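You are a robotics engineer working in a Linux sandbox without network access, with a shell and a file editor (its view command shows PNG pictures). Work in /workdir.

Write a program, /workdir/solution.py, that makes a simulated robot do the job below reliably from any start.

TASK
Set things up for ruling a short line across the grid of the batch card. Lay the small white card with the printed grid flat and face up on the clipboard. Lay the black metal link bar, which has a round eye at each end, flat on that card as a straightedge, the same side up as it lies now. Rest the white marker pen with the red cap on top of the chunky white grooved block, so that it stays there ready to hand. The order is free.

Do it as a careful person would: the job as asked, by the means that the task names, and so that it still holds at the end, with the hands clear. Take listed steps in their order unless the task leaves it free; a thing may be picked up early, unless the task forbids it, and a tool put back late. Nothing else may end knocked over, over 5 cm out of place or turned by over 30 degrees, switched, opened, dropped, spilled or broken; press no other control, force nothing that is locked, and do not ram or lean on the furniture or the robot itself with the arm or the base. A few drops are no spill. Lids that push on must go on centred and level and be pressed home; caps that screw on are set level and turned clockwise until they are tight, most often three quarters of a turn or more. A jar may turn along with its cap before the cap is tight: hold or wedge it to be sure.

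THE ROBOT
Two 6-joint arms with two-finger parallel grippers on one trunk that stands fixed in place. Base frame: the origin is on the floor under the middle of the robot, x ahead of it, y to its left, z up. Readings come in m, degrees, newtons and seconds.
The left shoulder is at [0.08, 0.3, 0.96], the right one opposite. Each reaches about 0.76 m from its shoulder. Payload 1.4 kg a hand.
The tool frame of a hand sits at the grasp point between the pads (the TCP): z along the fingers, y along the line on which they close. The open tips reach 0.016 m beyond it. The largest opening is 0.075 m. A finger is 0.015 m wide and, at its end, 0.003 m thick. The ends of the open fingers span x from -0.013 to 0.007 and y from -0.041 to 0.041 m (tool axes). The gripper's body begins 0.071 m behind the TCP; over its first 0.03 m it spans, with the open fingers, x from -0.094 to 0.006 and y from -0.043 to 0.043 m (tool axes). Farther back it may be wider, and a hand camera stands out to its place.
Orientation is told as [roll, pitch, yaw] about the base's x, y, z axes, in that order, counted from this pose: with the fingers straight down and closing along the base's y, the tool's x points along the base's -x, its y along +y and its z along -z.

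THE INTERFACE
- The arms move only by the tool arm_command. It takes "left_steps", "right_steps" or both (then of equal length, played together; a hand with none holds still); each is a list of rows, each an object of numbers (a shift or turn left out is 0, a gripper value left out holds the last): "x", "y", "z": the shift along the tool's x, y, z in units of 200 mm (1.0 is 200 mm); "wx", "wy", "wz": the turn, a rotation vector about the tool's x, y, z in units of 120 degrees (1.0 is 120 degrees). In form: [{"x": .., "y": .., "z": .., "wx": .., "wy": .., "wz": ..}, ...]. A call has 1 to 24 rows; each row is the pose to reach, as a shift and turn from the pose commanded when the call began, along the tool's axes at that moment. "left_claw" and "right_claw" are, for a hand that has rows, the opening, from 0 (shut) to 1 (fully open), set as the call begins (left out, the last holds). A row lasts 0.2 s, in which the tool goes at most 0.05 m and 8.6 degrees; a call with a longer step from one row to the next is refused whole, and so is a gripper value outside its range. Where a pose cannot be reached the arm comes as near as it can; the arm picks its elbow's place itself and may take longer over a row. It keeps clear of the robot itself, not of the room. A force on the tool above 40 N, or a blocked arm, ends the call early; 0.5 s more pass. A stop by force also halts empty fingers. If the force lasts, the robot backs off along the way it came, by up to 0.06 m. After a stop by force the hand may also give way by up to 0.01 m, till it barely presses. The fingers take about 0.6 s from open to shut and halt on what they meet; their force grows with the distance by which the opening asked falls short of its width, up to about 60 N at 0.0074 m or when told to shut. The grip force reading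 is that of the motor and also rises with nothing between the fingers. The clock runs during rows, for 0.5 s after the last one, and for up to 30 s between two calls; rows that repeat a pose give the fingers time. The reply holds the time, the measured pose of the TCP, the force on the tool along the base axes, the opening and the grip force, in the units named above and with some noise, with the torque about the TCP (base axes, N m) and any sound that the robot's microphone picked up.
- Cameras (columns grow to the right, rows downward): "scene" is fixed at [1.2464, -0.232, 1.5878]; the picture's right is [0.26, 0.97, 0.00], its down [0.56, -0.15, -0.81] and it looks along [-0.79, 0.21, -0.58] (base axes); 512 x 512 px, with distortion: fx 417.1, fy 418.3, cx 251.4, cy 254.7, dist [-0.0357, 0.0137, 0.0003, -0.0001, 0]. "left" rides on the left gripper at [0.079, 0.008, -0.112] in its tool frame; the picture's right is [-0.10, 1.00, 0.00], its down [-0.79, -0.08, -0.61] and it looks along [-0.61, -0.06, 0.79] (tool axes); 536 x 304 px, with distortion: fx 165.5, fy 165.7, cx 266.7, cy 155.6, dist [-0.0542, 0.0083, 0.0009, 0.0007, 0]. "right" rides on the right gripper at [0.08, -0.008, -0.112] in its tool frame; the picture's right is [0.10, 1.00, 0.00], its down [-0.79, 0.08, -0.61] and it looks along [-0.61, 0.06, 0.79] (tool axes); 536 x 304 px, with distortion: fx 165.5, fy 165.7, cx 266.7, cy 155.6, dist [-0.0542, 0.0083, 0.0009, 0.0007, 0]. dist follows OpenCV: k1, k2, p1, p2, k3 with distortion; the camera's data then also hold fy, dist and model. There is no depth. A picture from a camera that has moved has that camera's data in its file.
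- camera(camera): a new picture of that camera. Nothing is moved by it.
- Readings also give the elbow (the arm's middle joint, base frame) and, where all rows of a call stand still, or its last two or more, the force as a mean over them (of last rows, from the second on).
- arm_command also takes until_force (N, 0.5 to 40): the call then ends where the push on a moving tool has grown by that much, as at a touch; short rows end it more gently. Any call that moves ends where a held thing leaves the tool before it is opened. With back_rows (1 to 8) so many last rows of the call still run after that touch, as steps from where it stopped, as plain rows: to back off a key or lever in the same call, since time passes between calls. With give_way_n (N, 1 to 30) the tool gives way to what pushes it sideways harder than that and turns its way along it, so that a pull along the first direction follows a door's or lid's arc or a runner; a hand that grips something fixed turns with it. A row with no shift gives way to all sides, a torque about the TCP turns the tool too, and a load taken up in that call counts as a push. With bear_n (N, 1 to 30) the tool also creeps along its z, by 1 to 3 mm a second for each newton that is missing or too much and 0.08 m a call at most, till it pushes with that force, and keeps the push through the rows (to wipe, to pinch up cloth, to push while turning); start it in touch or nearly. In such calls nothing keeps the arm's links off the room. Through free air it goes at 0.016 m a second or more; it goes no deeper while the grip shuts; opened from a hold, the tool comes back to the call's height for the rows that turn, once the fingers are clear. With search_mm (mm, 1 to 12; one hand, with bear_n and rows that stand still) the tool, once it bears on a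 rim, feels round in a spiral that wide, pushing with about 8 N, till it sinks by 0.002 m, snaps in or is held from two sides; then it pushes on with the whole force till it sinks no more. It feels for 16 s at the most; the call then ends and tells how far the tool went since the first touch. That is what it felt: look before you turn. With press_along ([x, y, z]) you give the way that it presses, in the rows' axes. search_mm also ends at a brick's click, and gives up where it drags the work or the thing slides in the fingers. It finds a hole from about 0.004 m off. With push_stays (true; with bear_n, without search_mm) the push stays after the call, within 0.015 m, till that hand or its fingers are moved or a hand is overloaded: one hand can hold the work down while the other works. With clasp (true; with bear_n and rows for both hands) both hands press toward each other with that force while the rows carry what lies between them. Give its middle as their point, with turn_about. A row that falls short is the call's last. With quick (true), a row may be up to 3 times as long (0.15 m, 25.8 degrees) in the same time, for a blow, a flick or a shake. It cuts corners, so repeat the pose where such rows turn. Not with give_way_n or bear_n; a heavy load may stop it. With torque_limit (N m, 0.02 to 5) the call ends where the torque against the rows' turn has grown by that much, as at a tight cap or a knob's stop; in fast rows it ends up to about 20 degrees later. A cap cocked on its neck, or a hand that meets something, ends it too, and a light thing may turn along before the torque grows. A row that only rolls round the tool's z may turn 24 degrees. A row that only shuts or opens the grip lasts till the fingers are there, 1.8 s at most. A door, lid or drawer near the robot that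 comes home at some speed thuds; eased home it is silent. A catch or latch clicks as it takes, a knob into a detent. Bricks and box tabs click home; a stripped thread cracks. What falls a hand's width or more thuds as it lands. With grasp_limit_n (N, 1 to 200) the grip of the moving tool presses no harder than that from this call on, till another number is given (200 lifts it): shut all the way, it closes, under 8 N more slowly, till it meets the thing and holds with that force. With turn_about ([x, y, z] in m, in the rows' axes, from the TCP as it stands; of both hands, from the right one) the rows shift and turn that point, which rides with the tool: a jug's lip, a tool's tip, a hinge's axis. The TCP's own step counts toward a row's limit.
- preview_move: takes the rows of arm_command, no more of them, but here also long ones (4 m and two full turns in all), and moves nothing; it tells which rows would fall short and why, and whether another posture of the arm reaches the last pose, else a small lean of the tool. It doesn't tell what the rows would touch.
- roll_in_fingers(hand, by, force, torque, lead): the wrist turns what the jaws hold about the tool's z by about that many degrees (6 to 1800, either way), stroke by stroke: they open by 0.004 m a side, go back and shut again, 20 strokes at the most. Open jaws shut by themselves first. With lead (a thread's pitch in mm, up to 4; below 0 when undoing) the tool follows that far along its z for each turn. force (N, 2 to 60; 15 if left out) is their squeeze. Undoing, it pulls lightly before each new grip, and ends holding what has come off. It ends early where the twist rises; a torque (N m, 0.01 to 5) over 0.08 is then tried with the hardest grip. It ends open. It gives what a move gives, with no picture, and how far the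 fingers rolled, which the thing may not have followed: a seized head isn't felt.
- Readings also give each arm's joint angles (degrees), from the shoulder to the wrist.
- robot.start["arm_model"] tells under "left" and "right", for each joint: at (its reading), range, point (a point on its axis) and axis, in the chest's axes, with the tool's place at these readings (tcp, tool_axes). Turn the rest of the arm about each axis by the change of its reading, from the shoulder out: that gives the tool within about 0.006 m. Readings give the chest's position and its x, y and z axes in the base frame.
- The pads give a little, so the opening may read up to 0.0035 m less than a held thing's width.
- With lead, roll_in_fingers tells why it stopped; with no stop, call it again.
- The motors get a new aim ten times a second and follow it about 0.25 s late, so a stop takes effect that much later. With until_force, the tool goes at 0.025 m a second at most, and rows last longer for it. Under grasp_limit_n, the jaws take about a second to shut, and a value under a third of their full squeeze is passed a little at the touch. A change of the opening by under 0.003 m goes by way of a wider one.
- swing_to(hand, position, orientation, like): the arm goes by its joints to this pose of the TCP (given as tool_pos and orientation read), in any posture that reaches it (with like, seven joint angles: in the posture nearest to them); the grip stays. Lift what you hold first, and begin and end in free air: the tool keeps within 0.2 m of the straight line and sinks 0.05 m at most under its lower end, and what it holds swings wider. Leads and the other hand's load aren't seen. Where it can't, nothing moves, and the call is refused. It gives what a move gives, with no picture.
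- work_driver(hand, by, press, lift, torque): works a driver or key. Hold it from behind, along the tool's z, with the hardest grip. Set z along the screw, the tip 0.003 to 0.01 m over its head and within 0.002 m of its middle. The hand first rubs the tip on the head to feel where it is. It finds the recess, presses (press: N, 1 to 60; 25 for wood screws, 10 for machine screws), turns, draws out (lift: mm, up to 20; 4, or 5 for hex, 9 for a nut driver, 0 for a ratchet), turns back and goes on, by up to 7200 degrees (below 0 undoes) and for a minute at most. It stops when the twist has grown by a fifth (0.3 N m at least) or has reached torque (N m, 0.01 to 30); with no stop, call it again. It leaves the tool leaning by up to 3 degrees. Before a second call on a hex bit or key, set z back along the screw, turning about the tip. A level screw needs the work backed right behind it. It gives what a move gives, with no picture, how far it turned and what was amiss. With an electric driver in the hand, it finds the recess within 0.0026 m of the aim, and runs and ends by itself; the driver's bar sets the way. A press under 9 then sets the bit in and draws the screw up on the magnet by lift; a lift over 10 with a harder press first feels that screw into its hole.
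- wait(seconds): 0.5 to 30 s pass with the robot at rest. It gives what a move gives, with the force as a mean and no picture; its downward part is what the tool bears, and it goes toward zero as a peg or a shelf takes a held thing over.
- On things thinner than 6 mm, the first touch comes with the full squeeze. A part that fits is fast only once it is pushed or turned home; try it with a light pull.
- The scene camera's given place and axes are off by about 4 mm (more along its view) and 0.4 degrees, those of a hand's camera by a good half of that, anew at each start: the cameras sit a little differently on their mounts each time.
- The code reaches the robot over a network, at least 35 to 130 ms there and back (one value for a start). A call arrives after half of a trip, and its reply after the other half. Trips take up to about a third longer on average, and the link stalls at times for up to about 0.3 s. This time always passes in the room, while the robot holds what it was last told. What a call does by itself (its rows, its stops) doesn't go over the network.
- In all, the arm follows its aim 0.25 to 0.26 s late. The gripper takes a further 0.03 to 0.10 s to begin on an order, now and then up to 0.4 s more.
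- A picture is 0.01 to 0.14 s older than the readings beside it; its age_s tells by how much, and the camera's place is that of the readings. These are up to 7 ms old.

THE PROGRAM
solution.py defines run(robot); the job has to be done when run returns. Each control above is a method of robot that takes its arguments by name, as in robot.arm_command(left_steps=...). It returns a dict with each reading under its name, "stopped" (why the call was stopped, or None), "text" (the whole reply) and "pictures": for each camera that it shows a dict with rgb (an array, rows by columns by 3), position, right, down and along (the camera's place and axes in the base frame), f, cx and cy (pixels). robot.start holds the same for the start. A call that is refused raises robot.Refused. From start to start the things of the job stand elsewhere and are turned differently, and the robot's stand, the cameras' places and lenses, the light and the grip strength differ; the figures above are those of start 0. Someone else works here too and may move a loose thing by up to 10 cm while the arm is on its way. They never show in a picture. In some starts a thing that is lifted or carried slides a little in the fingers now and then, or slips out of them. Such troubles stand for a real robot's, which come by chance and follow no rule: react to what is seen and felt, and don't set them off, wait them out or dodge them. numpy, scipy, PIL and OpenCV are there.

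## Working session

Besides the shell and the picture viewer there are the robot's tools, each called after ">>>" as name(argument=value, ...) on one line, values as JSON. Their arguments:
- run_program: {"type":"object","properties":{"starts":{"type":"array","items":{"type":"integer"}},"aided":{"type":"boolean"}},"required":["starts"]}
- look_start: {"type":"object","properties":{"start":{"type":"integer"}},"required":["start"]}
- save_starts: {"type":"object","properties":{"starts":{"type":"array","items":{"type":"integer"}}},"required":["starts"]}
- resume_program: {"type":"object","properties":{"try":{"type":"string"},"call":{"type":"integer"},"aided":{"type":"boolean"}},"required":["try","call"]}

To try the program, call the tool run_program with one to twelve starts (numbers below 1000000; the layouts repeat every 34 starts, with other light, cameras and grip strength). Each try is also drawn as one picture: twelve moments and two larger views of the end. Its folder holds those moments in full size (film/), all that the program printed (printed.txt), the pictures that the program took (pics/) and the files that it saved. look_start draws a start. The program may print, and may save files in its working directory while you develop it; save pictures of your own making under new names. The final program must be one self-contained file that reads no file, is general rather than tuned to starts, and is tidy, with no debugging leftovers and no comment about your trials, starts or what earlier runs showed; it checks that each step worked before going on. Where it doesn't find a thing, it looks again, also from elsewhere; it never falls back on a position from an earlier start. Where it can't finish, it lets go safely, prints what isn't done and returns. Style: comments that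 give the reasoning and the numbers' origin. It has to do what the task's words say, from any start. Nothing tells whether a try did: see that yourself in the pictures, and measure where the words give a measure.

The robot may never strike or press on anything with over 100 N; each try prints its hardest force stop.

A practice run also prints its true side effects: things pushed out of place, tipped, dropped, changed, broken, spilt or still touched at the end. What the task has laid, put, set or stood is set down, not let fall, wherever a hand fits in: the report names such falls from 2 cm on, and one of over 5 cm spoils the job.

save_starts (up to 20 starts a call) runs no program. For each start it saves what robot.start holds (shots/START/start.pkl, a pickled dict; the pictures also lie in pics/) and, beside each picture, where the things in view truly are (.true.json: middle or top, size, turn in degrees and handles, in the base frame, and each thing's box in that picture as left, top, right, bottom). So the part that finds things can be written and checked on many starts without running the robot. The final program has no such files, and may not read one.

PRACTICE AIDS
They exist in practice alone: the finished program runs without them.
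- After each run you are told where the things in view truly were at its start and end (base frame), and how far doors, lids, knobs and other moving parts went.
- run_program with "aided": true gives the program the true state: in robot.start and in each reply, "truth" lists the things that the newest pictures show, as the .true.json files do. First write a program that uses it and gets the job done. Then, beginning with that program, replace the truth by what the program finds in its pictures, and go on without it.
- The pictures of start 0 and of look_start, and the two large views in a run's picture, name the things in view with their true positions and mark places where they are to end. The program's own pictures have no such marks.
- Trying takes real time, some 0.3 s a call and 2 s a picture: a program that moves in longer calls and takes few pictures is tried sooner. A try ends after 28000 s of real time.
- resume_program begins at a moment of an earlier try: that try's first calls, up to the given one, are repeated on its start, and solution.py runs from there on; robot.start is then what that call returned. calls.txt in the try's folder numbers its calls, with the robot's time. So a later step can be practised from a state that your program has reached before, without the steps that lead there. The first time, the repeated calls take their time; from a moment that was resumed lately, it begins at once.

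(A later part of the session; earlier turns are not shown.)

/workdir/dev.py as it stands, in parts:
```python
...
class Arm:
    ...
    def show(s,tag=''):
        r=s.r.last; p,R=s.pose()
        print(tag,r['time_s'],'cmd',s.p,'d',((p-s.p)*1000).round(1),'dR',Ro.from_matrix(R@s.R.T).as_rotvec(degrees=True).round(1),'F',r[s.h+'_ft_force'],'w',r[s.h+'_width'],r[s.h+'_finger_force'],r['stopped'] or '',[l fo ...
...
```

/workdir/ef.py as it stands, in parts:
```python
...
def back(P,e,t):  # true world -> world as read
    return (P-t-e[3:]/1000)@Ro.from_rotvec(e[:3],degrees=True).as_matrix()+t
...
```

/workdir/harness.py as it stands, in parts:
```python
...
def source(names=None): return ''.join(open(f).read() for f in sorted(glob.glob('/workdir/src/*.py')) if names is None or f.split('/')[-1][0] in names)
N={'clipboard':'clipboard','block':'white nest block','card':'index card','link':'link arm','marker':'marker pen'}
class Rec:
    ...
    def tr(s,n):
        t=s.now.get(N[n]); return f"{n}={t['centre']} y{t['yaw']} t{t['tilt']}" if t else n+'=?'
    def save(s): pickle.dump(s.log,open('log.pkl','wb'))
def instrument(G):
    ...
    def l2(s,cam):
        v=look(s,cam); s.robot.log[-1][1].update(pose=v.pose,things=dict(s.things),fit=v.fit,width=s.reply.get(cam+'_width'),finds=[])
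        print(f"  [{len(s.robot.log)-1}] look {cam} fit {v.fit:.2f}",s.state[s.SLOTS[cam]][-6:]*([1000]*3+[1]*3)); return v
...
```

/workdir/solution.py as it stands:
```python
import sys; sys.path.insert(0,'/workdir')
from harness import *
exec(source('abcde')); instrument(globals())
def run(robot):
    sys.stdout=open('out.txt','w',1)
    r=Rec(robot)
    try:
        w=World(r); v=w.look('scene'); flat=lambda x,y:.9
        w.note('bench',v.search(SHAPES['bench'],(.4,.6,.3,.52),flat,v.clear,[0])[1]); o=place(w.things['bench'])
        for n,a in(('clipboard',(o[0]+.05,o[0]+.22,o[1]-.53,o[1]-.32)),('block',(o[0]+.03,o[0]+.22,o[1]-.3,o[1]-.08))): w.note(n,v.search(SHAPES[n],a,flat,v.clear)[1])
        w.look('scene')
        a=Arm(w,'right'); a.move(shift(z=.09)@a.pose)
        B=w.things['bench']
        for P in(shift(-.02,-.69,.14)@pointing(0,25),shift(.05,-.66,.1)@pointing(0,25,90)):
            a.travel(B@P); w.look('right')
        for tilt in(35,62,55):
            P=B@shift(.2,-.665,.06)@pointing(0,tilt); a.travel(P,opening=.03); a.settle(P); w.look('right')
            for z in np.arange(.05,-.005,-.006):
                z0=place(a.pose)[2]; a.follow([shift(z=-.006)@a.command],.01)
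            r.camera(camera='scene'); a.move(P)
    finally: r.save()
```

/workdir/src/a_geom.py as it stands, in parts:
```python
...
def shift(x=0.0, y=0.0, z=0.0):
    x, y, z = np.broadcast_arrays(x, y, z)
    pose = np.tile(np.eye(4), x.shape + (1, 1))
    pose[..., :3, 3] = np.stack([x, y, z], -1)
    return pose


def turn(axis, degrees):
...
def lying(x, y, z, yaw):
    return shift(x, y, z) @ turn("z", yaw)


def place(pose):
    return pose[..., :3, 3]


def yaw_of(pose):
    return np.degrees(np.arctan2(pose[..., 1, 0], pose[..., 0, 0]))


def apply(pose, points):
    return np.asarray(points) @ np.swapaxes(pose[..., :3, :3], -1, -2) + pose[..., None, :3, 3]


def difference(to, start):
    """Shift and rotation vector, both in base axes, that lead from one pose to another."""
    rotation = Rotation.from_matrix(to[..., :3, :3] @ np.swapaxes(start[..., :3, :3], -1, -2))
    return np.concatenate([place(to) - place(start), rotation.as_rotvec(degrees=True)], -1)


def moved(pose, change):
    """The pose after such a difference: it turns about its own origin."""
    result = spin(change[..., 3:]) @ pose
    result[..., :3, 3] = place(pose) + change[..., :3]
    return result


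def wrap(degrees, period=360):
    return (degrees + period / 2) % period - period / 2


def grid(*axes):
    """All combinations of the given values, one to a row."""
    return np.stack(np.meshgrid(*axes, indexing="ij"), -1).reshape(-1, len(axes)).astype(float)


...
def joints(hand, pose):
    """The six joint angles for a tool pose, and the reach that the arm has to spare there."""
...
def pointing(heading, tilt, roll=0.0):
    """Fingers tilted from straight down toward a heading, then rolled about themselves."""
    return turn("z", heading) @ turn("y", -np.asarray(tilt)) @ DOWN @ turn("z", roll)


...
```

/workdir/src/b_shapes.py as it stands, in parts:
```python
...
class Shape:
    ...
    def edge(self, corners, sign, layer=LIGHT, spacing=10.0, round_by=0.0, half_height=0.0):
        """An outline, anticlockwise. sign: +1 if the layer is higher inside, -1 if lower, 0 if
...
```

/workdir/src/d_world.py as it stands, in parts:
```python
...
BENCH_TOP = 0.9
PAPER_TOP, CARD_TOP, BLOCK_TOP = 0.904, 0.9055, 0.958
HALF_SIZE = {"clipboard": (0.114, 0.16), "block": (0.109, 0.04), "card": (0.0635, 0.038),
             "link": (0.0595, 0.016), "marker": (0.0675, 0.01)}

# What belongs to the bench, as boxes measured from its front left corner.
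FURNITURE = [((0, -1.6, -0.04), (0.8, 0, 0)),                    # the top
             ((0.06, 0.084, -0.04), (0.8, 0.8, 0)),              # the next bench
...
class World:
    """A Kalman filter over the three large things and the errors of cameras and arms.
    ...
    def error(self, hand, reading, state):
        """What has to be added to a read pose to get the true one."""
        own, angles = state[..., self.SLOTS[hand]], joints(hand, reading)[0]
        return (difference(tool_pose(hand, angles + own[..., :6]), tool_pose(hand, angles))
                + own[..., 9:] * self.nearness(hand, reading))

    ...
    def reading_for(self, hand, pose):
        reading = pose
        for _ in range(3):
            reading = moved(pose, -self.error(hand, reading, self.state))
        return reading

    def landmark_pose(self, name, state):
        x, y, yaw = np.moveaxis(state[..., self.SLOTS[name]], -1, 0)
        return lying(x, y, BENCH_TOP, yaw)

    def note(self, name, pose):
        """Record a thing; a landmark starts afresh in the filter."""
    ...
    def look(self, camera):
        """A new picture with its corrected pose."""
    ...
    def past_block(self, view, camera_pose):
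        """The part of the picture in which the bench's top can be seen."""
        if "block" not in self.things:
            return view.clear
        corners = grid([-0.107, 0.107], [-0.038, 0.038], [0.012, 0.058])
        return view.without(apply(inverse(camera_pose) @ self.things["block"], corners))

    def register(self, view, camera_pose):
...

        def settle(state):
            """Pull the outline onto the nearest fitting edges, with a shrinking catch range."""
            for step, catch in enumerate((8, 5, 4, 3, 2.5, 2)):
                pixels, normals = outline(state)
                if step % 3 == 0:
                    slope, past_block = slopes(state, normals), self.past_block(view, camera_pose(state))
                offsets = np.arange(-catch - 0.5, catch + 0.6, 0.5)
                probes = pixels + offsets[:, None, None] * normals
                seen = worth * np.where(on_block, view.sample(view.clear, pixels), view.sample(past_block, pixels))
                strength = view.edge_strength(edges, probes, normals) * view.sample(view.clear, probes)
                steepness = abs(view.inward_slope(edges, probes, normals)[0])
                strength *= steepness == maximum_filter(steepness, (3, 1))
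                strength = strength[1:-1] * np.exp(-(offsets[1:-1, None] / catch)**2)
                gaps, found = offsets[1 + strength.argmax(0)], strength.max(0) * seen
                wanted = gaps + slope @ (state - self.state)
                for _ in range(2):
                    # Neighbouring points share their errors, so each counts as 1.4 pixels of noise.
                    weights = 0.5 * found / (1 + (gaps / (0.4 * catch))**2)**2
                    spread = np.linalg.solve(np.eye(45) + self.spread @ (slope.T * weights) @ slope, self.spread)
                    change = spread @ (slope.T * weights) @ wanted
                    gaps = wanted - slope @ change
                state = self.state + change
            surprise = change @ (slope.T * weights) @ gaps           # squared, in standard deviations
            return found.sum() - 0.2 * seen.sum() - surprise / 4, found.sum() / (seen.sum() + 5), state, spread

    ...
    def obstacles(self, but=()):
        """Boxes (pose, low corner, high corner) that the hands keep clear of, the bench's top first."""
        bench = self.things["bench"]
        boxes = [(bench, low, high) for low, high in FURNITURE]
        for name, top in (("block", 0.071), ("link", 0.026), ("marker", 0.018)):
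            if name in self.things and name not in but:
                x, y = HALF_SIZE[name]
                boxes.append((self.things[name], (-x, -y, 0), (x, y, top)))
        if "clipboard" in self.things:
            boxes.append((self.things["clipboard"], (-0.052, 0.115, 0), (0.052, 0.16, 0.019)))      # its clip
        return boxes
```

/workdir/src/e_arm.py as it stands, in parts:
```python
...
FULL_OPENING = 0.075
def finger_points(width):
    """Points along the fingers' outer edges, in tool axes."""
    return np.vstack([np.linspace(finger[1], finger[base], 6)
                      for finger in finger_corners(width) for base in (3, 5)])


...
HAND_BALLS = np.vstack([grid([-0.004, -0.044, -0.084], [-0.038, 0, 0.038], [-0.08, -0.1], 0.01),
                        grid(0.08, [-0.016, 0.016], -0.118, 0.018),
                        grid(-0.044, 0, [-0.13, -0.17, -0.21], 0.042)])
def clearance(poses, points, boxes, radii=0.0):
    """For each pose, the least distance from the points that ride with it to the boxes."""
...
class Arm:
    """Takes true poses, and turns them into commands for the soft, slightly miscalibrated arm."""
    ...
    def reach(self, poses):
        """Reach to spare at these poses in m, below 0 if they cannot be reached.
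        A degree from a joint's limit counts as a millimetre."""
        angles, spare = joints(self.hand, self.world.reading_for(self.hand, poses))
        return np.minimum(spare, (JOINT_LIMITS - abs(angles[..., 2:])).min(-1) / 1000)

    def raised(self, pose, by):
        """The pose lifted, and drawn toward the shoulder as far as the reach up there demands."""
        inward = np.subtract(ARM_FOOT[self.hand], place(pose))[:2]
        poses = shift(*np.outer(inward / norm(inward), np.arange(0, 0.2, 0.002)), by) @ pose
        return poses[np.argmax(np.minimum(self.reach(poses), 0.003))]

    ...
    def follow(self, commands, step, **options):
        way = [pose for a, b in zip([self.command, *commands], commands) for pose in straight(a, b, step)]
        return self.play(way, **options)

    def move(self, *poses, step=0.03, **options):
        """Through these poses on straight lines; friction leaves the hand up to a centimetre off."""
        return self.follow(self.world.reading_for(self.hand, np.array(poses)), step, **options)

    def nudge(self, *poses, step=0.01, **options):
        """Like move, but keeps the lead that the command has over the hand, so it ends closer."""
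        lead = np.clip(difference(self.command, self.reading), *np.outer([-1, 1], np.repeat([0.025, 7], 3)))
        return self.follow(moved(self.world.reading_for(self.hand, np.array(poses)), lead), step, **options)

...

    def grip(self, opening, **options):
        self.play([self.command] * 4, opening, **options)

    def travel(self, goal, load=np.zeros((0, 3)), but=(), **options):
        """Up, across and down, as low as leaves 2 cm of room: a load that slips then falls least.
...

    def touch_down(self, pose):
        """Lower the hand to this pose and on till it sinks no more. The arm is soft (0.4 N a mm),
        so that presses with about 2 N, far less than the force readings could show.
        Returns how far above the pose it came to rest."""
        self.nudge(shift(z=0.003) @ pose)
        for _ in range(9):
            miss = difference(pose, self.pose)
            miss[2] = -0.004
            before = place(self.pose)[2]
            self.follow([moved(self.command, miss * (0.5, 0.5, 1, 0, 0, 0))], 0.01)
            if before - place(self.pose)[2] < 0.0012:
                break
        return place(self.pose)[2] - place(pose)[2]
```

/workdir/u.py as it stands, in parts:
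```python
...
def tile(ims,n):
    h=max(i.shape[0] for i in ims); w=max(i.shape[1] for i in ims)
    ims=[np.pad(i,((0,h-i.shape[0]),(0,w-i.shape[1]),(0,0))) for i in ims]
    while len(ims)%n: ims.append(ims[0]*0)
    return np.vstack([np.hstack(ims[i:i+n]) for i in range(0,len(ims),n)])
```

View /workdir/runs/008_start0/film.png

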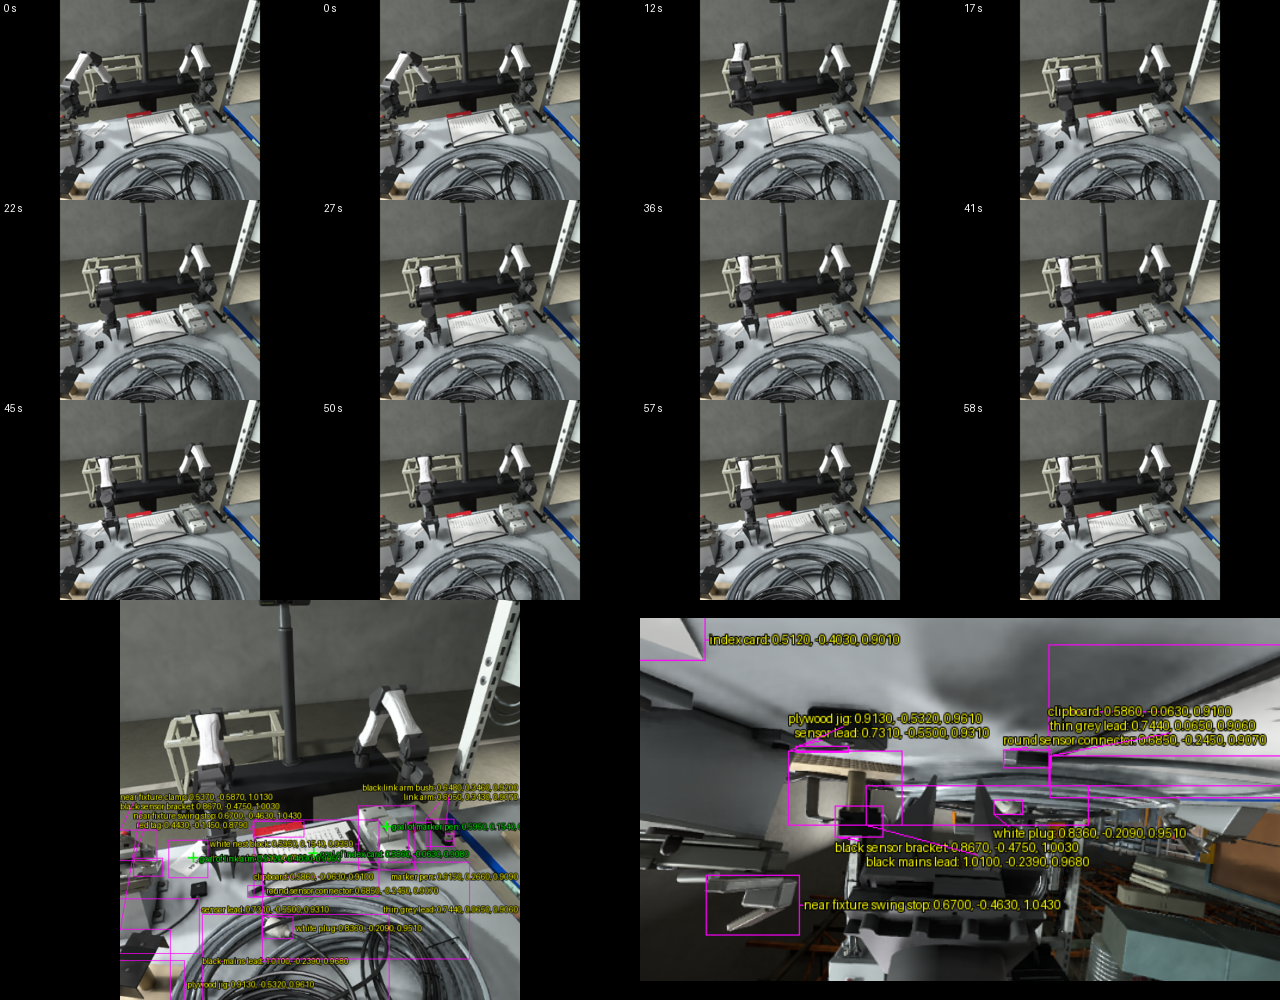

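```bash
cd /workdir && python - <<'E'
s=open('/workdir/src/d_world.py').read()
old=s[s.index("        reading = pose\n"):s.index("    def landmark_pose")]
s=s.replace(old,'''        return moved(pose, self.error(hand, pose, -self.state))

''')
s+='''    def local(self, name, points):
        """Points of the base frame in a thing's own."""
        return apply(inverse(self.things[name]), points)

    def surface(self, x, y):
        """The height of the bench, or of the clipboard where that lies."""
        points = self.local("clipboard", np.stack([x, y, 0 * x], -1))
        return np.where((abs(points[..., :2]) < HALF_SIZE["clipboard"]).all(-1), PAPER_TOP, BENCH_TOP)

    def spot(self, view, name, within=0.13):
        """Seek a thing in a picture, up to so far from where it is believed to be (None: all over
        the bench), and record it. False if it isn't seen."""
        shape, (front, left, _) = SHAPES[name], place(self.things["bench"])
        low, high = np.array([front, left - 0.9]), np.array([front + 0.36, left + 0.006])
        clear = view.clear if name == "block" else self.past_block(view, view.pose)
        surface = self.surface if name not in self.SLOTS else lambda x, y: BENCH_TOP

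        def search(middle, half, height, clear):
            (x0, y0), (x1, y1) = np.clip(middle - half, low, high - 0.01), np.clip(middle + half, low + 0.01, high)
            return view.search(shape, (x0, x1, y0, y1), height, clear)

        score, pose = 0.0, self.things.get(name)
        if pose is not None:
            x, y, z = place(pose)
            score, pose = search(np.array([x, y]), 0.025, lambda x, y: z, view.clear if z > 0.93 else clear)
            score += 0.08                        # where it is expected, part of it will do
        if score < GOOD_FIT[name] + 0.12:
            anywhere = pose is None or within is None
            found = [(score, pose), search(low if anywhere else place(pose)[:2], 1 if anywhere else within, surface, clear)]
            if anywhere and name in ("link", "marker"):
                found.append(search(place(self.things["block"])[:2], np.array([0.11, 0.05]), lambda x, y: BLOCK_TOP, view.clear))
            score, pose = max(found, key=lambda option: option[0])
        self.last_score = score, pose
        if score > GOOD_FIT[name]:
            self.note(name, pose)
        return score > GOOD_FIT[name]

'''
s=s.replace('''
# What belongs to the bench''','''GOOD_FIT = {"bench": 0.45, "clipboard": 0.6, "block": 0.68, "card": 0.58, "link": 0.7, "marker": 0.66}
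# What belongs to the bench''')
open('/workdir/src/d_world.py','w').write(s)
s=open('/workdir/src/e_arm.py').read()
s=s.replace('''        angles, spare = joints(self.hand, self.world.reading_for(self.hand, poses))
''','''        angles, spare = joints(self.hand, poses)
        angles -= self.world.state[World.SLOTS[self.hand]][:6]
''')
s=s.replace("np.minimum(self.reach(poses), 0.003)","np.minimum(self.reach(poses), 0.006)")
s=s.replace("grid(0.08, [-0.016, 0.016], -0.118, 0.018)","grid(0.079, [-0.016, 0.016], -0.112, 0.02)")
old=s[s.index("    def settle"):s.index("    def grip")]
s=s.replace(old,'''    def settle(self, pose, height_within=0.008):
        """Close in on a pose. Friction leaves a dead band of 8 mm in height but of only 2 mm
        across, so the height is left alone unless it matters."""
        for _ in range(4):
            miss = difference(pose, self.pose)
            miss[2] *= abs(miss[2]) > height_within
            miss[3:] *= norm(miss[3:]) > 1.5
            if norm(miss) < 0.002:
                break
            self.nudge(moved(self.pose, miss))

''')
old=s[s.index("    def touch_down"):]
s=s.replace(old,'''    def touch_down(self, pose):
        """Lower the hand to this pose and on, till the command is past the dead band and the hand
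        sinks no more. At 0.5 N a mm that presses with about 3 N, less than the force readings
        could show. Returns how far above the pose the hand came to rest."""
        lead = difference(self.command, self.reading) * (1, 1, 0, 0, 0, 0)
        self.follow([moved(self.world.reading_for(self.hand, pose), lead)], 0.008)
        for _ in range(9):
            before = self.pose
            miss = np.clip(difference(pose, before), -0.003, 0.003)
            self.follow([shift(miss[0] / 2, miss[1] / 2, -0.005) @ self.command], 0.01)
            if difference(before, self.pose)[2] < 0.0015 and difference(self.reading, self.command)[2] > 0.012:
                break
        return difference(self.pose, pose)[2]

    def ease_off(self):
        """Take the push off whatever the hand rests on, without moving it."""
        self.follow([self.reading], 0.01)

''')
open('/workdir/src/e_arm.py','w').write(s)
E
cat > src/f_job.py <<'E'

# ------------------------------------------------------------------------------------------
# Looking round
# ------------------------------------------------------------------------------------------


class NotDone(Exception):
    """A part of the job cannot be finished."""


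def corners(name, inset=0.0):
    x, y = np.subtract(HALF_SIZE[name], inset)
    return grid([-x, x], [-y, y], 0)


def heading_to(hand, point):
    return np.degrees(np.arctan2(point[1] - ARM_FOOT[hand][1], point[0] - ARM_FOOT[hand][0]))


def hand_room(world, poses, width, but=()):
    """How clear the hand is of everything; the fingertips may touch the bench's top."""
    boxes = world.obstacles(but)
    return np.minimum(clearance(poses, finger_points(width), boxes[1:]),
                      clearance(poses, HAND_BALLS[:, :3], boxes, HAND_BALLS[:, 3]))


def look_at(arm, point, roll=0.0):
    """Take a picture from the pose that shows the surroundings of a point largest."""
    x, y, z, tilt = grid(np.arange(-0.24, 0.09, 0.02), np.arange(-0.16, 0.17, 0.02),
                         [1.0, 1.03, 1.06, 1.09], np.arange(5, 51, 5)).T
    poses = shift(point[0] + x, point[1] + y, z) @ pointing(heading_to(arm.hand, point), tilt, roll)
    poses = poses[arm.reach(poses) > 0.008]
    poses = poses[hand_room(arm.world, poses, FULL_OPENING) > 0.025]
    if len(poses):
        cameras = poses @ arm.world.mounts[arm.hand]
        seen = apply(inverse(cameras), point + np.array(arc(0, 0.075, 0)))
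        across, down = (np.degrees(np.arctan2(seen[..., i], seen[..., 2])) for i in (0, 1))
        # The picture begins 42 degrees above its middle, and the fingers at the middle.
        outside = np.maximum(np.maximum(abs(across) - 48, abs(down + 19) - 20), 0).max(-1)
        rays = place(cameras) - point
        arm.travel(poses[np.argmax(np.log(rays[:, 2] / norm(rays, axis=1)**2) - outside / 10)], opening=FULL_OPENING)
    return arm.world.look(arm.hand)


def find(arm, name):
    """A thing's pose from a fresh picture: where it was last, else from several other places."""
    world = arm.world
    if name in world.things:
        for roll in (0, 90, -90):
            if world.spot(look_at(arm, place(world.things[name]), roll), name):
                return world.things[name]
    if world.spot(world.look("scene"), name, None):
        world.spot(look_at(arm, place(world.things[name])), name)
        return world.things[name]
    for x, y in grid([0.08, 0.2], {"left": [-0.07, -0.22, -0.4], "right": [-0.73, -0.55, -0.4]}[arm.hand]):
        if world.spot(look_at(arm, place(world.things["bench"] @ shift(x, y))), name, None):
            return world.things[name]
    raise NotDone(f"the {name} cannot be found")


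def survey(world, arms):
    """Find the things with the scene camera, and calibrate both arms on them."""
    for arm in arms.values():                    # the hands begin below the bench's top
        arm.move(shift(z=0.1) @ arm.pose, parked(arm))
    view = world.look("scene")
    # The robot stands square to the bench, with the corner somewhere ahead of its left arm.
    score, bench = view.search(SHAPES["bench"], (0.35, 0.7, 0.2, 0.62), lambda x, y: BENCH_TOP, view.clear, [0])
    if score < GOOD_FIT["bench"]:
        raise NotDone("the bench cannot be found")
    world.note("bench", bench)
    for name in ("block", "clipboard"):
        world.spot(view, name)
    view = world.look("scene")
    for name in ("clipboard", "block"):
        if name not in world.things:
            find(arms["left"], name)
    for name in ("card", "link", "marker"):
        world.spot(view, name)


def calibrate(arm):
    """Pictures with the wrist rolled both ways tell the joints' offsets apart."""
    point = place(arm.world.things["bench"] @ shift(0.07, {"left": -0.2, "right": -0.62}[arm.hand]))
    for roll in (0, 80, -80):
        look_at(arm, point, roll)


def parked(arm):
    """In front of its shoulder, short of the bench, where the other arm never comes."""
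    return shift(0.3, ARM_FOOT[arm.hand][1] * 1.1, 1.01) @ pointing(0, 15)


# ------------------------------------------------------------------------------------------
# The card. It is wider than the fingers open and too thin to pinch off the bench, so it is
# slid out over the front edge with a fingertip and taken by the part that overhangs.
# ------------------------------------------------------------------------------------------

TIP = (0.003, 0.0, 0.016)            # the middle of the shut fingertips, in tool axes


def with_tip_at(point, orientation):
    return shift(*np.moveaxis(point, -1, 0)) @ orientation @ shift(*np.negative(TIP))


def slide_card(arm, way_to_go, support_edge):
    """Press on the card and draw it along, watching it. way_to_go() gives the shift still needed.
    The finger stays 2 cm behind x = support_edge, or the card would tip over that edge."""
    world = arm.world
    card, way = world.things["card"], way_to_go()
    spots = apply(card, grid(np.linspace(-0.05, 0.05, 11), np.linspace(-0.025, 0.025, 7), 0.0015))
    spots, tilts = np.repeat(spots, 8, 0), np.tile(np.arange(15, 51, 5), len(spots))
    poses = with_tip_at(spots, pointing(heading_to(arm.hand, place(card)), tilts))
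    ends = shift(*way, 0) @ poses
    # The finger creeps ahead on the card by about a third of the way, so it starts at the back.
    crept = abs(world.local("card", spots + (*way / 2, 0))[:, :2])
    merit = (np.minimum(np.minimum(spots[:, 0], spots[:, 0] + 1.4 * way[0]) - support_edge, 0.045)
             + np.minimum((HALF_SIZE["card"] - np.maximum(crept, abs(world.local("card", spots)[:, :2]))).min(1), 0.025) / 2
             + 5 * np.minimum(np.minimum(arm.reach(poses), arm.reach(ends)), 0.02)
             + 3 * np.minimum(np.minimum(hand_room(world, poses, 0), hand_room(world, ends, 0)), 0.012) - tilts / 1e4)
    press = poses[merit.argmax()]
    arm.travel(arm.raised(press, 0.03), opening=0.002)
    seen = world.spot(world.look(arm.hand), "card")
    drift = difference(world.things["card"], card)
    if not seen or norm(drift[:2]) > 0.015:
        return
    arm.touch_down(shift(*drift[:2]) @ press)
    for _ in range(7):
        way, tip = way_to_go(), apply(arm.pose, [TIP])
        way *= min(1, 0.045 / (norm(way) + 1e-9))
        if (norm(way) < 0.003 or tip[0, 0] + way[0] < support_edge + 0.02
                or (HALF_SIZE["card"] - abs(world.local("card", tip)[0, :2])).min() < 0.005):
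            break
        arm.follow([shift(*way) @ arm.command], 0.008)
        if not world.spot(world.look(arm.hand), "card", 0.06):
            break
    arm.ease_off()
    arm.move(arm.raised(arm.pose, 0.04), step=0.015)


def way_to_overhang(world):
    """The shift that leaves the card sticking out between the red tag and the fixture: by 22 mm
    when it lies along the edge, which keeps its middle 16 mm inside, and by up to 28 mm otherwise."""
    card = inverse(world.things["bench"]) @ world.things["card"]
    x, y, _ = place(card)
    extent = x - apply(card, corners("card"))[:, 0].min()
    return np.array([max(extent - 0.028, 0.016) - x, np.clip(y, -0.76, -0.7) - y])


def card_goal(world, yaw):
    """Where the card should lie when turned so: on the clipboard's near side, for a lead crosses
    its far side, and as far left as the clip allows, for the left arm has to reach it."""
    board = world.things["clipboard"]
    board = lying(*place(board)[:2], PAPER_TOP, wrap(yaw_of(board), 180))
    extent = apply(turn("z", yaw - yaw_of(board)), corners("card")).max(-2)
    x = np.maximum(extent[..., 0] - 0.106, -0.055)
    return board @ lying(x, 0.095 - extent[..., 1], 0, yaw - yaw_of(board))


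def plan_pinch(arm):
    """The pinch and the turn in the air that best line the card up with the left arm, which can
    lay the link only roughly pointing away from its shoulder."""
    world = arm.world
    card, front = world.things["card"], place(world.things["bench"])[0]
    face = apply(card, grid(np.linspace(-0.0635, 0.0635, 64), np.linspace(-0.038, 0.038, 39), 0))
    beyond = world.local("bench", face)[:, 0]
    middle = np.average(face, 0, np.maximum(-beyond, 0))
    front = middle[0] - world.local("bench", [middle])[0, 0]
    rim = face[abs(face[:, 1] - middle[1]) < 0.002, 0].min()
    spot = np.array([min(front - 0.004, rim + 0.022), middle[1], BENCH_TOP])
    ideal = heading_to("left", place(card_goal(world, -30.0)))
    heading, tilt, roll, turned = grid(np.arange(-35, 36, 5), np.arange(62, 83, 4), [-90, 90], np.arange(-60, 141, 5)).T
    pinches = with_tip_at(spot + (0, 0, 0.005), pointing(heading, tilt, roll))
    approaches = shift(-0.035) @ pinches
    goals = card_goal(world, yaw_of(card) + turned)
    tips = place(goals @ inverse(card) @ shift(*spot))
    cost = (wrap(yaw_of(goals) - ideal, 180) / 12)**2 + (heading / 18)**2 + ((82 - tilt) / 15)**2
    for poses, width in ((pinches, 0.055), (approaches, 0.055),
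                         (with_tip_at(tips + (0, 0, 0.04), pointing(heading + turned, 64, roll)), 0),
                         (with_tip_at(tips + (0, 0, 0.02), pointing(heading + turned, 42, roll)), 0)):
        cost += (np.maximum(0.008 - arm.reach(poses), 0) / 0.002)**2
        cost += (np.maximum(0.015 - hand_room(world, poses, width), 0) / 0.004)**2
    best = cost.argmin()
    print("pinch", heading[best], tilt[best], roll[best], turned[best], round(cost[best], 1), "goal", place(goals[best]) * 1000, yaw_of(goals[best]).round())  #DBG
    return pinches[best], spot, heading[best] + turned[best], roll[best], goals[best]


def carry_card(arm):
    """Pinch the overhang, one finger above and one below, and lay the card on the clipboard."""
    world = arm.world
    card = world.things["card"]
    pinch, spot, heading, roll, goal = plan_pinch(arm)
    arm.travel(shift(-0.035, 0, 0.06) @ pinch, opening=0.055)
    world.look(arm.hand)
    arm.move(shift(-0.035) @ pinch)
    world.look(arm.hand)
    arm.settle(shift(-0.035) @ pinch, 0.004)
    arm.nudge(pinch)
    arm.settle(pinch, 0.004)
    world.look(arm.hand)  #DBG
    arm.grip(0, grasp_limit_n=200)
    held = with_tip_at(np.append(apply(arm.pose, [TIP])[0, :2], BENCH_TOP), pointing(heading - yaw_of(goal) + yaw_of(card), 90, roll))
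    load = apply(inverse(held) @ card, corners("card"))
    tip = apply(goal @ inverse(card) @ held, [TIP])[0]
    length, ahead = load[:, 2].max() - TIP[2], turn("z", heading)[:3, 0]
    # In over the bench at once, so that the card cannot fall to the floor.
    arm.move(shift(0.01, 0, 0.04) @ pinch, shift(0.05, 0, 0.065) @ pinch, step=0.015)
    world.look(arm.hand)  #DBG
    # The far edge lands first, with the card as flat as the hand's body allows.
    slopes = np.arange(18.0, 36, 2)
    leaning = with_tip_at(tip + length * (np.outer(1 - np.cos(np.radians(slopes)), ahead)
                                          + np.outer(np.sin(np.radians(slopes)), (0, 0, 1))), pointing(heading, 90 - slopes, roll))
    leaning = leaning[np.argmax(np.minimum(hand_room(world, leaning, 0), 0.018) + np.minimum(arm.reach(leaning), 0.005))]
    arm.travel(shift(z=0.025) @ leaning, load)
    arm.settle(shift(z=0.025) @ leaning)
    world.look(arm.hand)
    arm.nudge(leaning)
    arm.settle(leaning, 0.003)
    world.look(arm.hand)  #DBG
    # The near edge rides down on the lower finger, which is then stood up steeply and drawn
    # away: on a shallow slope the pad's friction would take the card along.
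    lower_tip = np.add(TIP, (0, -0.015 * np.sign(leaning[2, 1]), 0))
    steep = shift(*tip + (0, 0, 0.004)) @ pointing(heading, 42, roll) @ shift(*-lower_tip)
    arm.grip(0.012)
    world.look(arm.hand)  #DBG
    arm.nudge(steep, step=0.006, opening=0.03)
    world.look(arm.hand)  #DBG
    arm.nudge(shift(*-0.04 * ahead) @ steep, step=0.01)
    world.look(arm.hand)  #DBG
    arm.move(arm.raised(arm.pose, 0.05))
    world.things["card"] = goal


def lay_card(arm):
    """Each round looks where the card is and does the next thing, which also mends any mishap."""
    world = arm.world

    def way_to_goal():
        return place(card_goal(world, yaw_of(world.things["card"])) - world.things["card"])[:2]

    for _ in range(14):
        card = find(arm, "card")
        past_rim = (abs(world.local("clipboard", apply(card, corners("card")))[:, :2]) - HALF_SIZE["clipboard"]).max(1)
        if past_rim.min() < -0.015:
            if past_rim.max() < 0 and (abs(way_to_goal()) < (0.012, 0.018)).all():
                return
            slide_card(arm, way_to_goal, place(world.things["clipboard"])[0] - HALF_SIZE["clipboard"][0])
        elif way_to_overhang(world)[0] < -0.005 or abs(way_to_overhang(world)[1]) > 0.02:
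            slide_card(arm, lambda: way_to_overhang(world), place(world.things["bench"])[0])
        else:
            carry_card(arm)
    raise NotDone("the card does not lie flat on the clipboard")

E
cat > src/g_rods.py <<'E'

# ------------------------------------------------------------------------------------------
# Link and marker. They lie near the end of the left arm's reach, where the hand has to be
# tilted forward and can turn but little, so the grip is chosen to suit both ends of the way.
# ------------------------------------------------------------------------------------------

# Where a thing can be held: (place along it, width there, greatest skew of the fingers, cost).
# The link's round eyes can be gripped from any side, but only serve to draw it nearer.
HOLDS = {"link": [(0.004, 0.016, 0, 0), (-0.008, 0.015, 0, 0.4), (-0.018, 0.015, 0, 1.5),
                  (-0.0485, 0.022, 45, 12), (0.043, 0.032, 45, 12)],
         "marker": [(x, 0.018, 0, (x / 0.022)**2) for x in (-0.052, -0.04, -0.025, -0.012, 0, 0.008, 0.033, 0.043, 0.054)]}
MIDDLE_HEIGHT = {"link": 0.007, "marker": 0.009}
EASY_LEAN = {"link": 8, "marker": 14}            # a round barrel minds a sideways lean less
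CHEAP_ENOUGH = 9


def grips(name):
    """Tool poses in the thing's frame with the lower fingertip on the bench; widths; costs."""
    along, width, cost, skew, end, tilt, lean = np.vstack([
        grid(x, width, cost, np.arange(-skew, skew + 1, 15), [0, 180], np.arange(-15, 52, 3), np.arange(-45, 46, 5))
        for x, width, skew, cost in HOLDS[name]]).T
    leaned = lying(along, 0, MIDDLE_HEIGHT[name], end + skew) @ turn("x", lean)
    poses = leaned @ pointing(0, tilt) @ shift(0, 0, -0.01)
    lowest = apply(poses, [(0.007, 0, 0.016), (-0.005, 0, 0.016)])[..., 2].min(1) - abs(poses[:, 2, 1]) * (width / 2 + 0.003)
    poses[:, :3, 3] -= leaned[:, :3, 2] * (lowest / leaned[:, 2, 2])[:, None]
    return poses, width, cost + (lean / EASY_LEAN[name])**2 + (skew / 30)**2 + ((tilt - 28) / 35)**2


def awkwardness(arm, poses, widths, name):
    """A cost for hand poses that are nearly out of reach or close to something."""
    reach, room = arm.reach(poses), np.full(poses.shape[:-2], -1.0)
    widths = np.broadcast_to(widths, room.shape)
    for width in np.unique(widths):
        chosen = (widths == width) & (reach > 0.001)
        room[chosen] = hand_room(arm.world, poses[chosen], width, [name])
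    return (np.maximum(0.012 - reach, 0) / 0.005)**2 + (np.maximum(0.012 - room, 0) / 0.004)**2


def final_places(world, name):
    """Poses in which the thing may end, and their costs."""
    if name == "link":                           # along the card; up to 24 degrees off it still lies wholly on it
        x, y, skew, end = grid([-0.008, 0, 0.008], 0, np.arange(-42, 43, 6), [0, 180]).T
        return world.things["card"] @ lying(x, y, 0.0015, skew + end), (skew / 12)**2 + (x / 0.008)**2
    x, end = grid(np.arange(-0.04, 0.041, 0.01), [0, 180]).T         # along the block's low lane
    return world.things["block"] @ lying(x, -0.02, BLOCK_TOP - BENCH_TOP, end), (x / 0.035)**2


def handy_places(world, name):
    """Free places on the bench at which the thing can be gripped anew, and their costs."""
    x, y, skew, end = grid(np.arange(0.075, 0.24, 0.03), np.arange(-0.13, -0.04, 0.02), np.arange(-60, 61, 20), [0, 180]).T
    poses = world.things["bench"] @ lying(x, y, 0, skew + end)
    outline = grid(np.linspace(-1, 1, 9), [-1, 1], 0) * (*HALF_SIZE[name], 0)
    room = clearance(poses, outline, world.obstacles([name])[1:])
    cost = ((skew / 12)**2 + (np.maximum(place(poses)[:, 0] - 0.62, 0) / 0.02)**2 + ((y + 0.07) / 0.03)**2
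            + (np.maximum(0.04 - room, 0) / 0.01)**2 + norm(place(poses - world.things[name]), axis=1) / 0.1)
    keep = np.flatnonzero(room > 0.008)
    keep = keep[np.argsort(cost[keep] - (skew[keep] / 12)**2)[:84]]
    return poses[keep], cost[keep]


def plan_move(arm, name, places):
    """The cheapest (cost, grip, width) that takes the thing from where it lies to one of the places."""
    poses, widths, costs = grips(name)
    costs = costs + awkwardness(arm, arm.world.things[name] @ poses, widths + 0.018, name)
    keep = np.argsort(costs)[:500]
    poses, widths, costs = poses[keep], widths[keep], costs[keep]
    goals, goal_costs = places(arm.world, name)
    costs = costs + (goal_costs[:, None] + awkwardness(arm, goals[:, None] @ poses, widths + 0.01, name)).min(0, initial=1e9)
    return costs.min(), poses[costs.argmin()], widths[costs.argmin()]

E
python - <<'E'
s=open('/workdir/src/d_world.py').read()
s=s.replace('''(("block", 0.071), ("link"''','''(("link"''')
s=s.replace('''        if "clipboard" in self.things:
            boxes''','''        if "block" in self.things and "block" not in but:
            boxes += [(self.things["block"], (-0.109, -0.04, 0), (0.109, 0.04, 0.058)),
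                      (self.things["block"], (-0.041, 0, 0), (0.041, 0.04, 0.071))]
        if "clipboard" in self.things:
            boxes''')
open('/workdir/src/d_world.py','w').write(s)
s=open('/workdir/src/g_rods.py').read()
s=s.replace('''def awkwardness(arm, poses, widths, name):''','''def awkwardness(arm, poses, widths, but):''').replace("width, [name])\n    return (np","width, but)\n    return (np")
s=s.replace("widths + 0.018, name)","widths + 0.018, [name])").replace('''    costs = costs + (goal_costs[:, None] + awkwardness(arm, goals[:, None] @ poses, widths + 0.01, name))''','''    but = [name, "block"] if (name, places) == ("marker", final_places) else [name]
    costs = costs + (goal_costs[:, None] + awkwardness(arm, goals[:, None] @ poses, widths + 0.01, but))''')
open('/workdir/src/g_rods.py','w').write(s)
E
cat > t3.py <<'E'
from harness import *
import time
exec(source('abcdefg'))
from u import load
def desc(g):
    z=g[:3,2]; y=g[:3,1]; return f"s{(place(g)+.01*z)[0]*1000:4.0f} ln{np.degrees(np.arcsin(y[2])):3.0f} t{np.degrees(np.arctan2(-g[2,0],-g[2,2])):3.0f} sk{wrap(np.degrees(np.arctan2(-y[0],y[1])),180):3.0f}"
class R: pass
for s in range(int(sys.argv[1]),34,2):
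    d,T=load(s); r=R(); r.start=d; w=World(r); a=Arm(w,'left'); t0=time.time()
    o=np.array(T['red tag']['centre'][:2])-[.493,-.095]+[.5,.41]; w.note('bench',lying(*o,.9,0))
    for n in N: w.note(n,lying(*T[N[n]]['centre'][:2],.9,T[N[n]]['yaw']))
    w.things['card']=card_goal(w,heading_to('left',place(card_goal(w,-30.))))
    out=f'{s:2d}'
    for n in sorted(('link','marker'),key=lambda n:place(w.things[n])[0]):
        c,g,wd=plan_move(a,n,final_places); out+=f' | {n[:2]} {c:6.1f} {desc(g)}'
        if c>CHEAP_ENOUGH: c,g,wd=plan_move(a,n,handy_places); out+=f' -> {c:5.1f} {desc(g)}'
        w.things[n]=final_places(w,n)[0][len(final_places(w,n)[0])//2]
    print(out,f'{time.time()-t0:.1f}s')
E
export OMP_NUM_THREADS=1 OPENBLAS_NUM_THREADS=1; (python t3.py 0 > v/o0 2>&1 & python t3.py 1 > v/o1 2>&1; wait); sort -n v/o0 v/o1
```

```text
 0 | li    0.1 s   4 ln  0 t 36 sk  0 | ma    0.1 s   0 ln  0 t 36 sk  0 0.9s
 1 | ma    0.1 s   0 ln  0 t 39 sk  0 | li    0.2 s   4 ln  0 t 42 sk  0 1.1s
 2 | ma    0.2 s   0 ln  0 t 42 sk  0 | li    4.4 s   4 ln-15 t 48 sk  0 0.9s
 3 | ma    0.1 s   0 ln  0 t 18 sk  0 | li    0.0 s   4 ln  0 t 33 sk  0 1.2s
 4 | ma    1.3 s -25 ln  0 t 30 sk  0 | li    0.0 s   4 ln  0 t 30 sk  0 1.0s
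 5 | ma    0.6 s   0 ln-10 t 30 sk  0 | li    0.0 s   4 ln  0 t 33 sk  0 1.0s
 6 | ma    1.5 s   8 ln-15 t 27 sk  0 | li    0.1 s   4 ln  0 t 36 sk  0 1.5s
 7 | ma    1.2 s   0 ln-15 t 36 sk  0 | li    2.6 s   4 ln  0 t 48 sk  0 1.6s
 8 | ma    3.2 s -25 ln  0 t 33 sk  0 | li    0.1 s   4 ln  0 t 39 sk  0 1.4s
 9 | li    0.1 s   4 ln  0 t 39 sk  0 | ma    6.7 s -12 ln-35 t 36 sk  0 1.1s
10 | ma    4.7 s   0 ln-20 t 30 sk  0 | li    2.1 s   4 ln-10 t 42 sk  0 1.6s
11 | ma    0.2 s   0 ln  0 t 42 sk  0 | li    1.0 s  -8 ln  5 t 42 sk  0 1.1s
12 | ma    0.2 s   0 ln  0 t 45 sk  0 | li    0.2 s   4 ln  0 t 45 sk  0 1.0s
13 | li    0.1 s   4 ln  0 t 39 sk  0 | ma   10.0 s -40 ln-25 t 18 sk  0 ->   7.7 s -25 ln-30 t 15 sk  0 1.7s
14 | li    3.6 s -18 ln 10 t 42 sk  0 | ma    0.2 s   0 ln  0 t 45 sk  0 0.7s
15 | ma    0.1 s   0 ln  0 t 36 sk  0 | li    0.1 s   4 ln  0 t 36 sk  0 1.2s
16 | li    0.0 s   4 ln  0 t 30 sk  0 | ma    0.2 s   0 ln -5 t 27 sk  0 1.4s
17 | ma    0.2 s   0 ln  0 t 45 sk  0 | li   11.1 s   4 ln 10 t 51 sk  0 ->  12.6 s   4 ln 10 t 51 sk  0 3.0s
18 | ma    3.1 s   8 ln-15 t 15 sk  0 | li    0.2 s   4 ln  0 t 42 sk  0 1.6s
19 | li    0.2 s   4 ln  0 t 45 sk  0 | ma    6.9 s   0 ln 30 t 45 sk  0 0.8s
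20 | li    0.4 s   4 ln  0 t 51 sk  0 | ma    1.6 s -25 ln  0 t 48 sk  0 0.7s
21 | ma    0.3 s   8 ln -5 t 30 sk  0 | li    0.2 s   4 ln  0 t 45 sk  0 1.8s
22 | li    0.4 s   4 ln  0 t 51 sk  0 | ma   13.5 s   8 ln 45 t 48 sk  0 ->  11.4 s -12 ln 40 t 30 sk  0 1.2s
23 | ma    1.3 s   0 ln-15 t 36 sk  0 | li    0.1 s   4 ln  0 t 39 sk  0 1.3s
24 | ma    0.3 s   0 ln -5 t 36 sk  0 | li    0.1 s   4 ln  0 t 36 sk  0 1.5s
25 | ma    0.0 s   0 ln  0 t 30 sk  0 | li   11.3 s   4 ln-25 t 30 sk  0 ->  12.3 s   4 ln-25 t 30 sk  0 1.9s
26 | ma    0.2 s   0 ln  0 t 42 sk  0 | li    0.1 s   4 ln  0 t 39 sk  0 1.4s
27 | li    0.1 s   4 ln  0 t 39 sk  0 | ma    0.2 s   0 ln -5 t 36 sk  0 0.7s
28 | li    0.1 s   4 ln  0 t 36 sk  0 | ma    4.9 s   8 ln-30 t 21 sk  0 0.9s
29 | ma    0.6 s -12 ln -5 t 39 sk  0 | li    0.2 s   4 ln  0 t 45 sk  0 0.9s
30 | li    0.4 s   4 ln  0 t 45 sk  0 | ma    1.6 s -25 ln  0 t 48 sk  0 0.6s
31 | li    0.1 s   4 ln  0 t 36 sk  0 | ma    0.1 s   0 ln  0 t 36 sk  0 0.7s
32 | li    0.1 s   4 ln  0 t 39 sk  0 | ma    1.1 s   0 ln-10 t 36 sk  0 0.9s
33 | ma    0.9 s -12 ln -5 t 45 sk  0 | li    2.3 s   4 ln 10 t 51 sk  0 0.5s
```

```bash
cd /workdir && cat > src/h_run.py <<'E'

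def pick_up(arm, name):
    """Grip the thing and lift it. Returns (grip, width, places), or None if it has to be sought anew."""
    world = arm.world
    thing = world.things[name]
    (cost, grip, width), places = plan_move(arm, name, final_places), final_places
    if cost > CHEAP_ENOUGH:
        nearer = plan_move(arm, name, handy_places)
        if nearer[0] < cost - 3:
            (cost, grip, width), places = nearer, handy_places
    print("pick", name, round(cost, 1), places.__name__, place(grip) * 1000, np.degrees(np.arcsin(grip[2, 1])).round(), np.degrees(np.arctan2(-grip[2, 0], -grip[2, 2])).round())  #DBG
    if cost > 200:
        raise NotDone(f"the {name} lies where the hand cannot get at it")

    def opened(by):
        """The pose that keeps the lower finger of a leaning hand on the bench."""
        return shift(z=abs(grip[2, 1]) * by / 2) @ world.things[name] @ grip

    play = max((0.036, 0.028, 0.022, 0.018), key=lambda by: min(hand_room(world, opened(by), width + by, [name]), 0.01))
    hover = arm.raised(opened(play), 0.04)
    arm.travel(hover, opening=width + play)
    if not world.spot(world.look(arm.hand), name):
        return None
    drift = difference(world.things[name], thing)
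    if norm(drift[:3]) > 0.012 or norm(drift[3:]) > 7:
        return None
    arm.settle(arm.raised(opened(play), 0.025))
    if arm.touch_down(opened(play)) > 0.01:      # a finger stands on the thing
        arm.move(hover)
        return None
    world.look(arm.hand)  #DBG
    if abs(grip[2, 1]) > 0.2:
        arm.grip(width + 0.006)
        arm.touch_down(opened(0.006))
    arm.grip(0, grasp_limit_n=30)
    if abs(arm.width - width) > 0.006:
        arm.grip(width + play)
        arm.move(hover)
        return None
    arm.move(hover, step=0.012)
    return grip, arm.width, places


def set_down(arm, name, grip, width, places):
    """Carry the thing to the best of the places, lower it till it rests, and let go."""
    world = arm.world
    load = apply(inverse(grip), corners(name))
    but = [name, "block"] if (name, places) == ("marker", final_places) else [name]

    def best_place():
        goals, costs = places(world, name)
        return goals[np.argmin(costs + awkwardness(arm, goals @ grip, width + 0.01, but))]

    for _ in range(3):
        goal = best_place()
        arm.travel(arm.raised(goal @ grip, 0.03), load, [name])
        if arm.width < width - 0.005:
            break
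        view = world.look(arm.hand)
        if places is final_places:
            world.spot(view, {"link": "card", "marker": "block"}[name])
        if norm(place(best_place() - goal)) < 0.02:
            break
    if arm.width > width - 0.005:
        goal = best_place()
        arm.settle(arm.raised(goal @ grip, 0.015))
        arm.touch_down(goal @ grip)
        arm.ease_off()
        world.look(arm.hand)  #DBG
    x, y, _ = place(arm.pose @ inverse(grip))
    world.things[name] = goal if arm.width > width - 0.005 else lying(x, y, BENCH_TOP, yaw_of(goal))
    arm.grip(width + 0.012)
    world.look(arm.hand)  #DBG
    # A leaning hand leaves along its fingers, for the lower one lies under the thing's flank.
    side = arm.pose[:3, 1]
    away = shift(*0.025 * ((0, 0, 1) - side * side[2])) @ arm.pose
    arm.nudge(arm.raised(away, 0), arm.raised(away, 0.025), step=0.01)


def in_place(world, name):
    if name == "link":                           # both eyes rest on the card
        eyes = world.local("card", apply(world.things["link"], [(-0.0485, 0, 0), (0.043, 0, 0)]))
        return (abs(eyes[:, :2]) < HALF_SIZE["card"]).all()
    ends = world.local("block", apply(world.things["marker"], [(-0.04, 0, 0), (0.04, 0, 0)]))
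    return (abs(ends[:, :2]) < HALF_SIZE["block"]).all() and ends[0, 2] > 0.03


def lay_rod(arm, name):
    """As with the card, each round begins with a look at where the thing really is."""
    world = arm.world
    for _ in range(10):
        find(arm, name)
        if in_place(world, name):
            return
        hold = pick_up(arm, name)
        if hold:
            set_down(arm, name, *hold)
    raise NotDone(f"the {name} is not in its place")


def run(robot):
    world = World(robot)
    arms = {hand: Arm(world, hand) for hand in ARM_FOOT}
    left, right = arms["left"], arms["right"]
    survey(world, arms)
    calibrate(right)
    lay_card(right)
    right.travel(parked(right))
    calibrate(left)
    find(left, "card")
    for name in sorted(("link", "marker"), key=lambda name: place(find(left, name))[0]):
        lay_rod(left, name)
    left.travel(parked(left))
E
cat >> harness.py <<'E'
    spot=W.spot
    def s2(s,v,name,*a):
        ok=spot(s,v,name,*a); sc,p=s.last_score; t=s.robot.now.get(N[name]); P=G['place'](p)
        s.robot.log[-1][1]['finds'].append((name,sc,p))
        print(f"      spot {name} {'ok' if ok else 'NO'} {sc:.2f}",P*1000,f"{G['yaw_of'](p):.0f}",*(('err',(P[:2]-t['centre'][:2])*1000,f"{G['wrap'](G['yaw_of'](p)-t.get('yaw',0)):.0f} tilt {t.get('tilt')} z {t['centre'][2]}") if t else ()))
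        return ok
    W.spot=s2
    def l3(s,cam):
        old=dict(s.robot.T); v=l2(s,cam)
        for n,m in N.items():
            t=s.robot.now.get(m); o=s.__dict__.setdefault('_t',{}).get(m,old.get(m))
            if t: s._t[m]=t
            if t and o and (np.abs(np.subtract(t['centre'],o['centre'])).max()>.0015 or t.get('yaw')!=o.get('yaw') or t.get('tilt')!=o.get('tilt')): print('      TRUE',s.robot.tr(n))
        return v
    W.look=l3
def main(G,robot):
    out=sys.stdout; sys.stdout=open('out.txt','w',1); r=Rec(robot)
    try: G['real_run'](r)
    except Exception: traceback.print_exc(file=sys.stdout); print(traceback.format_exc()[-300:],file=out)
    finally: r.save()
E
cat > devsol.py <<'E'
import sys; sys.path.insert(0,'/workdir')
import harness
open('all.py','w').write(harness.source())
exec(compile(harness.source(),'all.py','exec')); harness.instrument(globals()); real_run=run
def run(robot): harness.main(globals(),robot)
E
cp devsol.py solution.py
```

```text
(no output)
```

>>> run_program(starts=[0], aided=true)

```text
start 0: the program ran to its end; ended at 235 s after 95 calls; force stops 0; side effects: none; picture: runs/009_start0/film.png
truly, at the start (base frame, m): index card middle [0.512, -0.403, 0.901], turned -42.0 degrees; clipboard middle [0.586, -0.063, 0.91], turned 2.0 degrees; link arm middle [0.605, 0.343, 0.907], turned 4.0 degrees; marker pen middle [0.615, 0.266, 0.909], turned 173.0 degrees; white nest block middle [0.595, 0.154, 0.935], turned 0.0 degrees; near fixture clamp middle [0.537, -0.587, 1.013], turned to 31.0 degrees (shut 0.0, open 95.0); black link arm bush middle [0.648, 0.346, 0.92], slid to 0.0 (shut 0.0, open 0.01); near fixture swing stop middle [0.67, -0.463, 1.043], turned to -90.0 degrees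 (shut -90.0, open 0.0); red tag middle [0.443, -0.145, 0.879], turned 0.0 degrees; sensor lead middle [0.731, -0.55, 0.931]; thin grey lead middle [0.744, 0.065, 0.906]; round sensor connector middle [0.685, -0.245, 0.907], turned 9.0 degrees
truly, at the end (base frame, m): index card middle [0.512, -0.403, 0.901], turned -42.0 degrees; clipboard middle [0.586, -0.063, 0.91], turned 2.0 degrees; link arm middle [0.605, 0.343, 0.907], turned 4.0 degrees; marker pen middle [0.615, 0.266, 0.909], turned 173.0 degrees; white nest block middle [0.595, 0.154, 0.935], turned 0.0 degrees; round sensor connector middle [0.685, -0.245, 0.907], turned 9.0 degrees; white plug middle [0.836, -0.209, 0.951], turned -5.0 degrees; near fixture swing stop middle [0.67, -0.463, 1.043], turned to -90.0 degrees (shut -90.0, open 0.0); red tag middle [0.443, -0.145, 0.879], turned 0.0 degrees; thin grey lead middle [0.744, 0.065, 0.906]; black sensor bracket middle [0.867, -0.475, 1.003], turned 0.0 degrees; black mains lead middle [1.01, -0.239, 0.968]; grey cable coil middle [0.982, -0.13, 0.93], turned 0.0 degrees; sensor lead middle [0.731, -0.55, 0.931]; black link arm bush middle [0.648, 0.346, 0.92], slid to 0.0 (shut 0.0, open 0.01); plywood jig middle [0.913, -0.532, 0.961], turned 0.0 degrees
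truly, parts that move: near fixture clamp turns from 0 (shut) to 95 (open) degrees: 31 at the start, 31 to 31 on the way, 31 at the end; black link arm bush slides from 0 (shut) to 10 (open) mm: 0 at the start, 0 to 0 on the way, 0 at the end; near fixture swing stop turns from -90 (shut) to 0 (open) degrees: -90 at the start, -90 to -90 on the way, -90 at the end
ain
    try: G['real_run'](r)
         ~~~~~~~~~~~~~^^^
  File "all.py", line 1195, in run
    lay_card(right)
    ~~~~~~~~^^^^^^^
  File "all.py", line 1016, in lay_card
    raise NotDone("the card does not lie flat on the clipboard")
<run_path>.NotDone: the card does not lie flat on the clipboard
```

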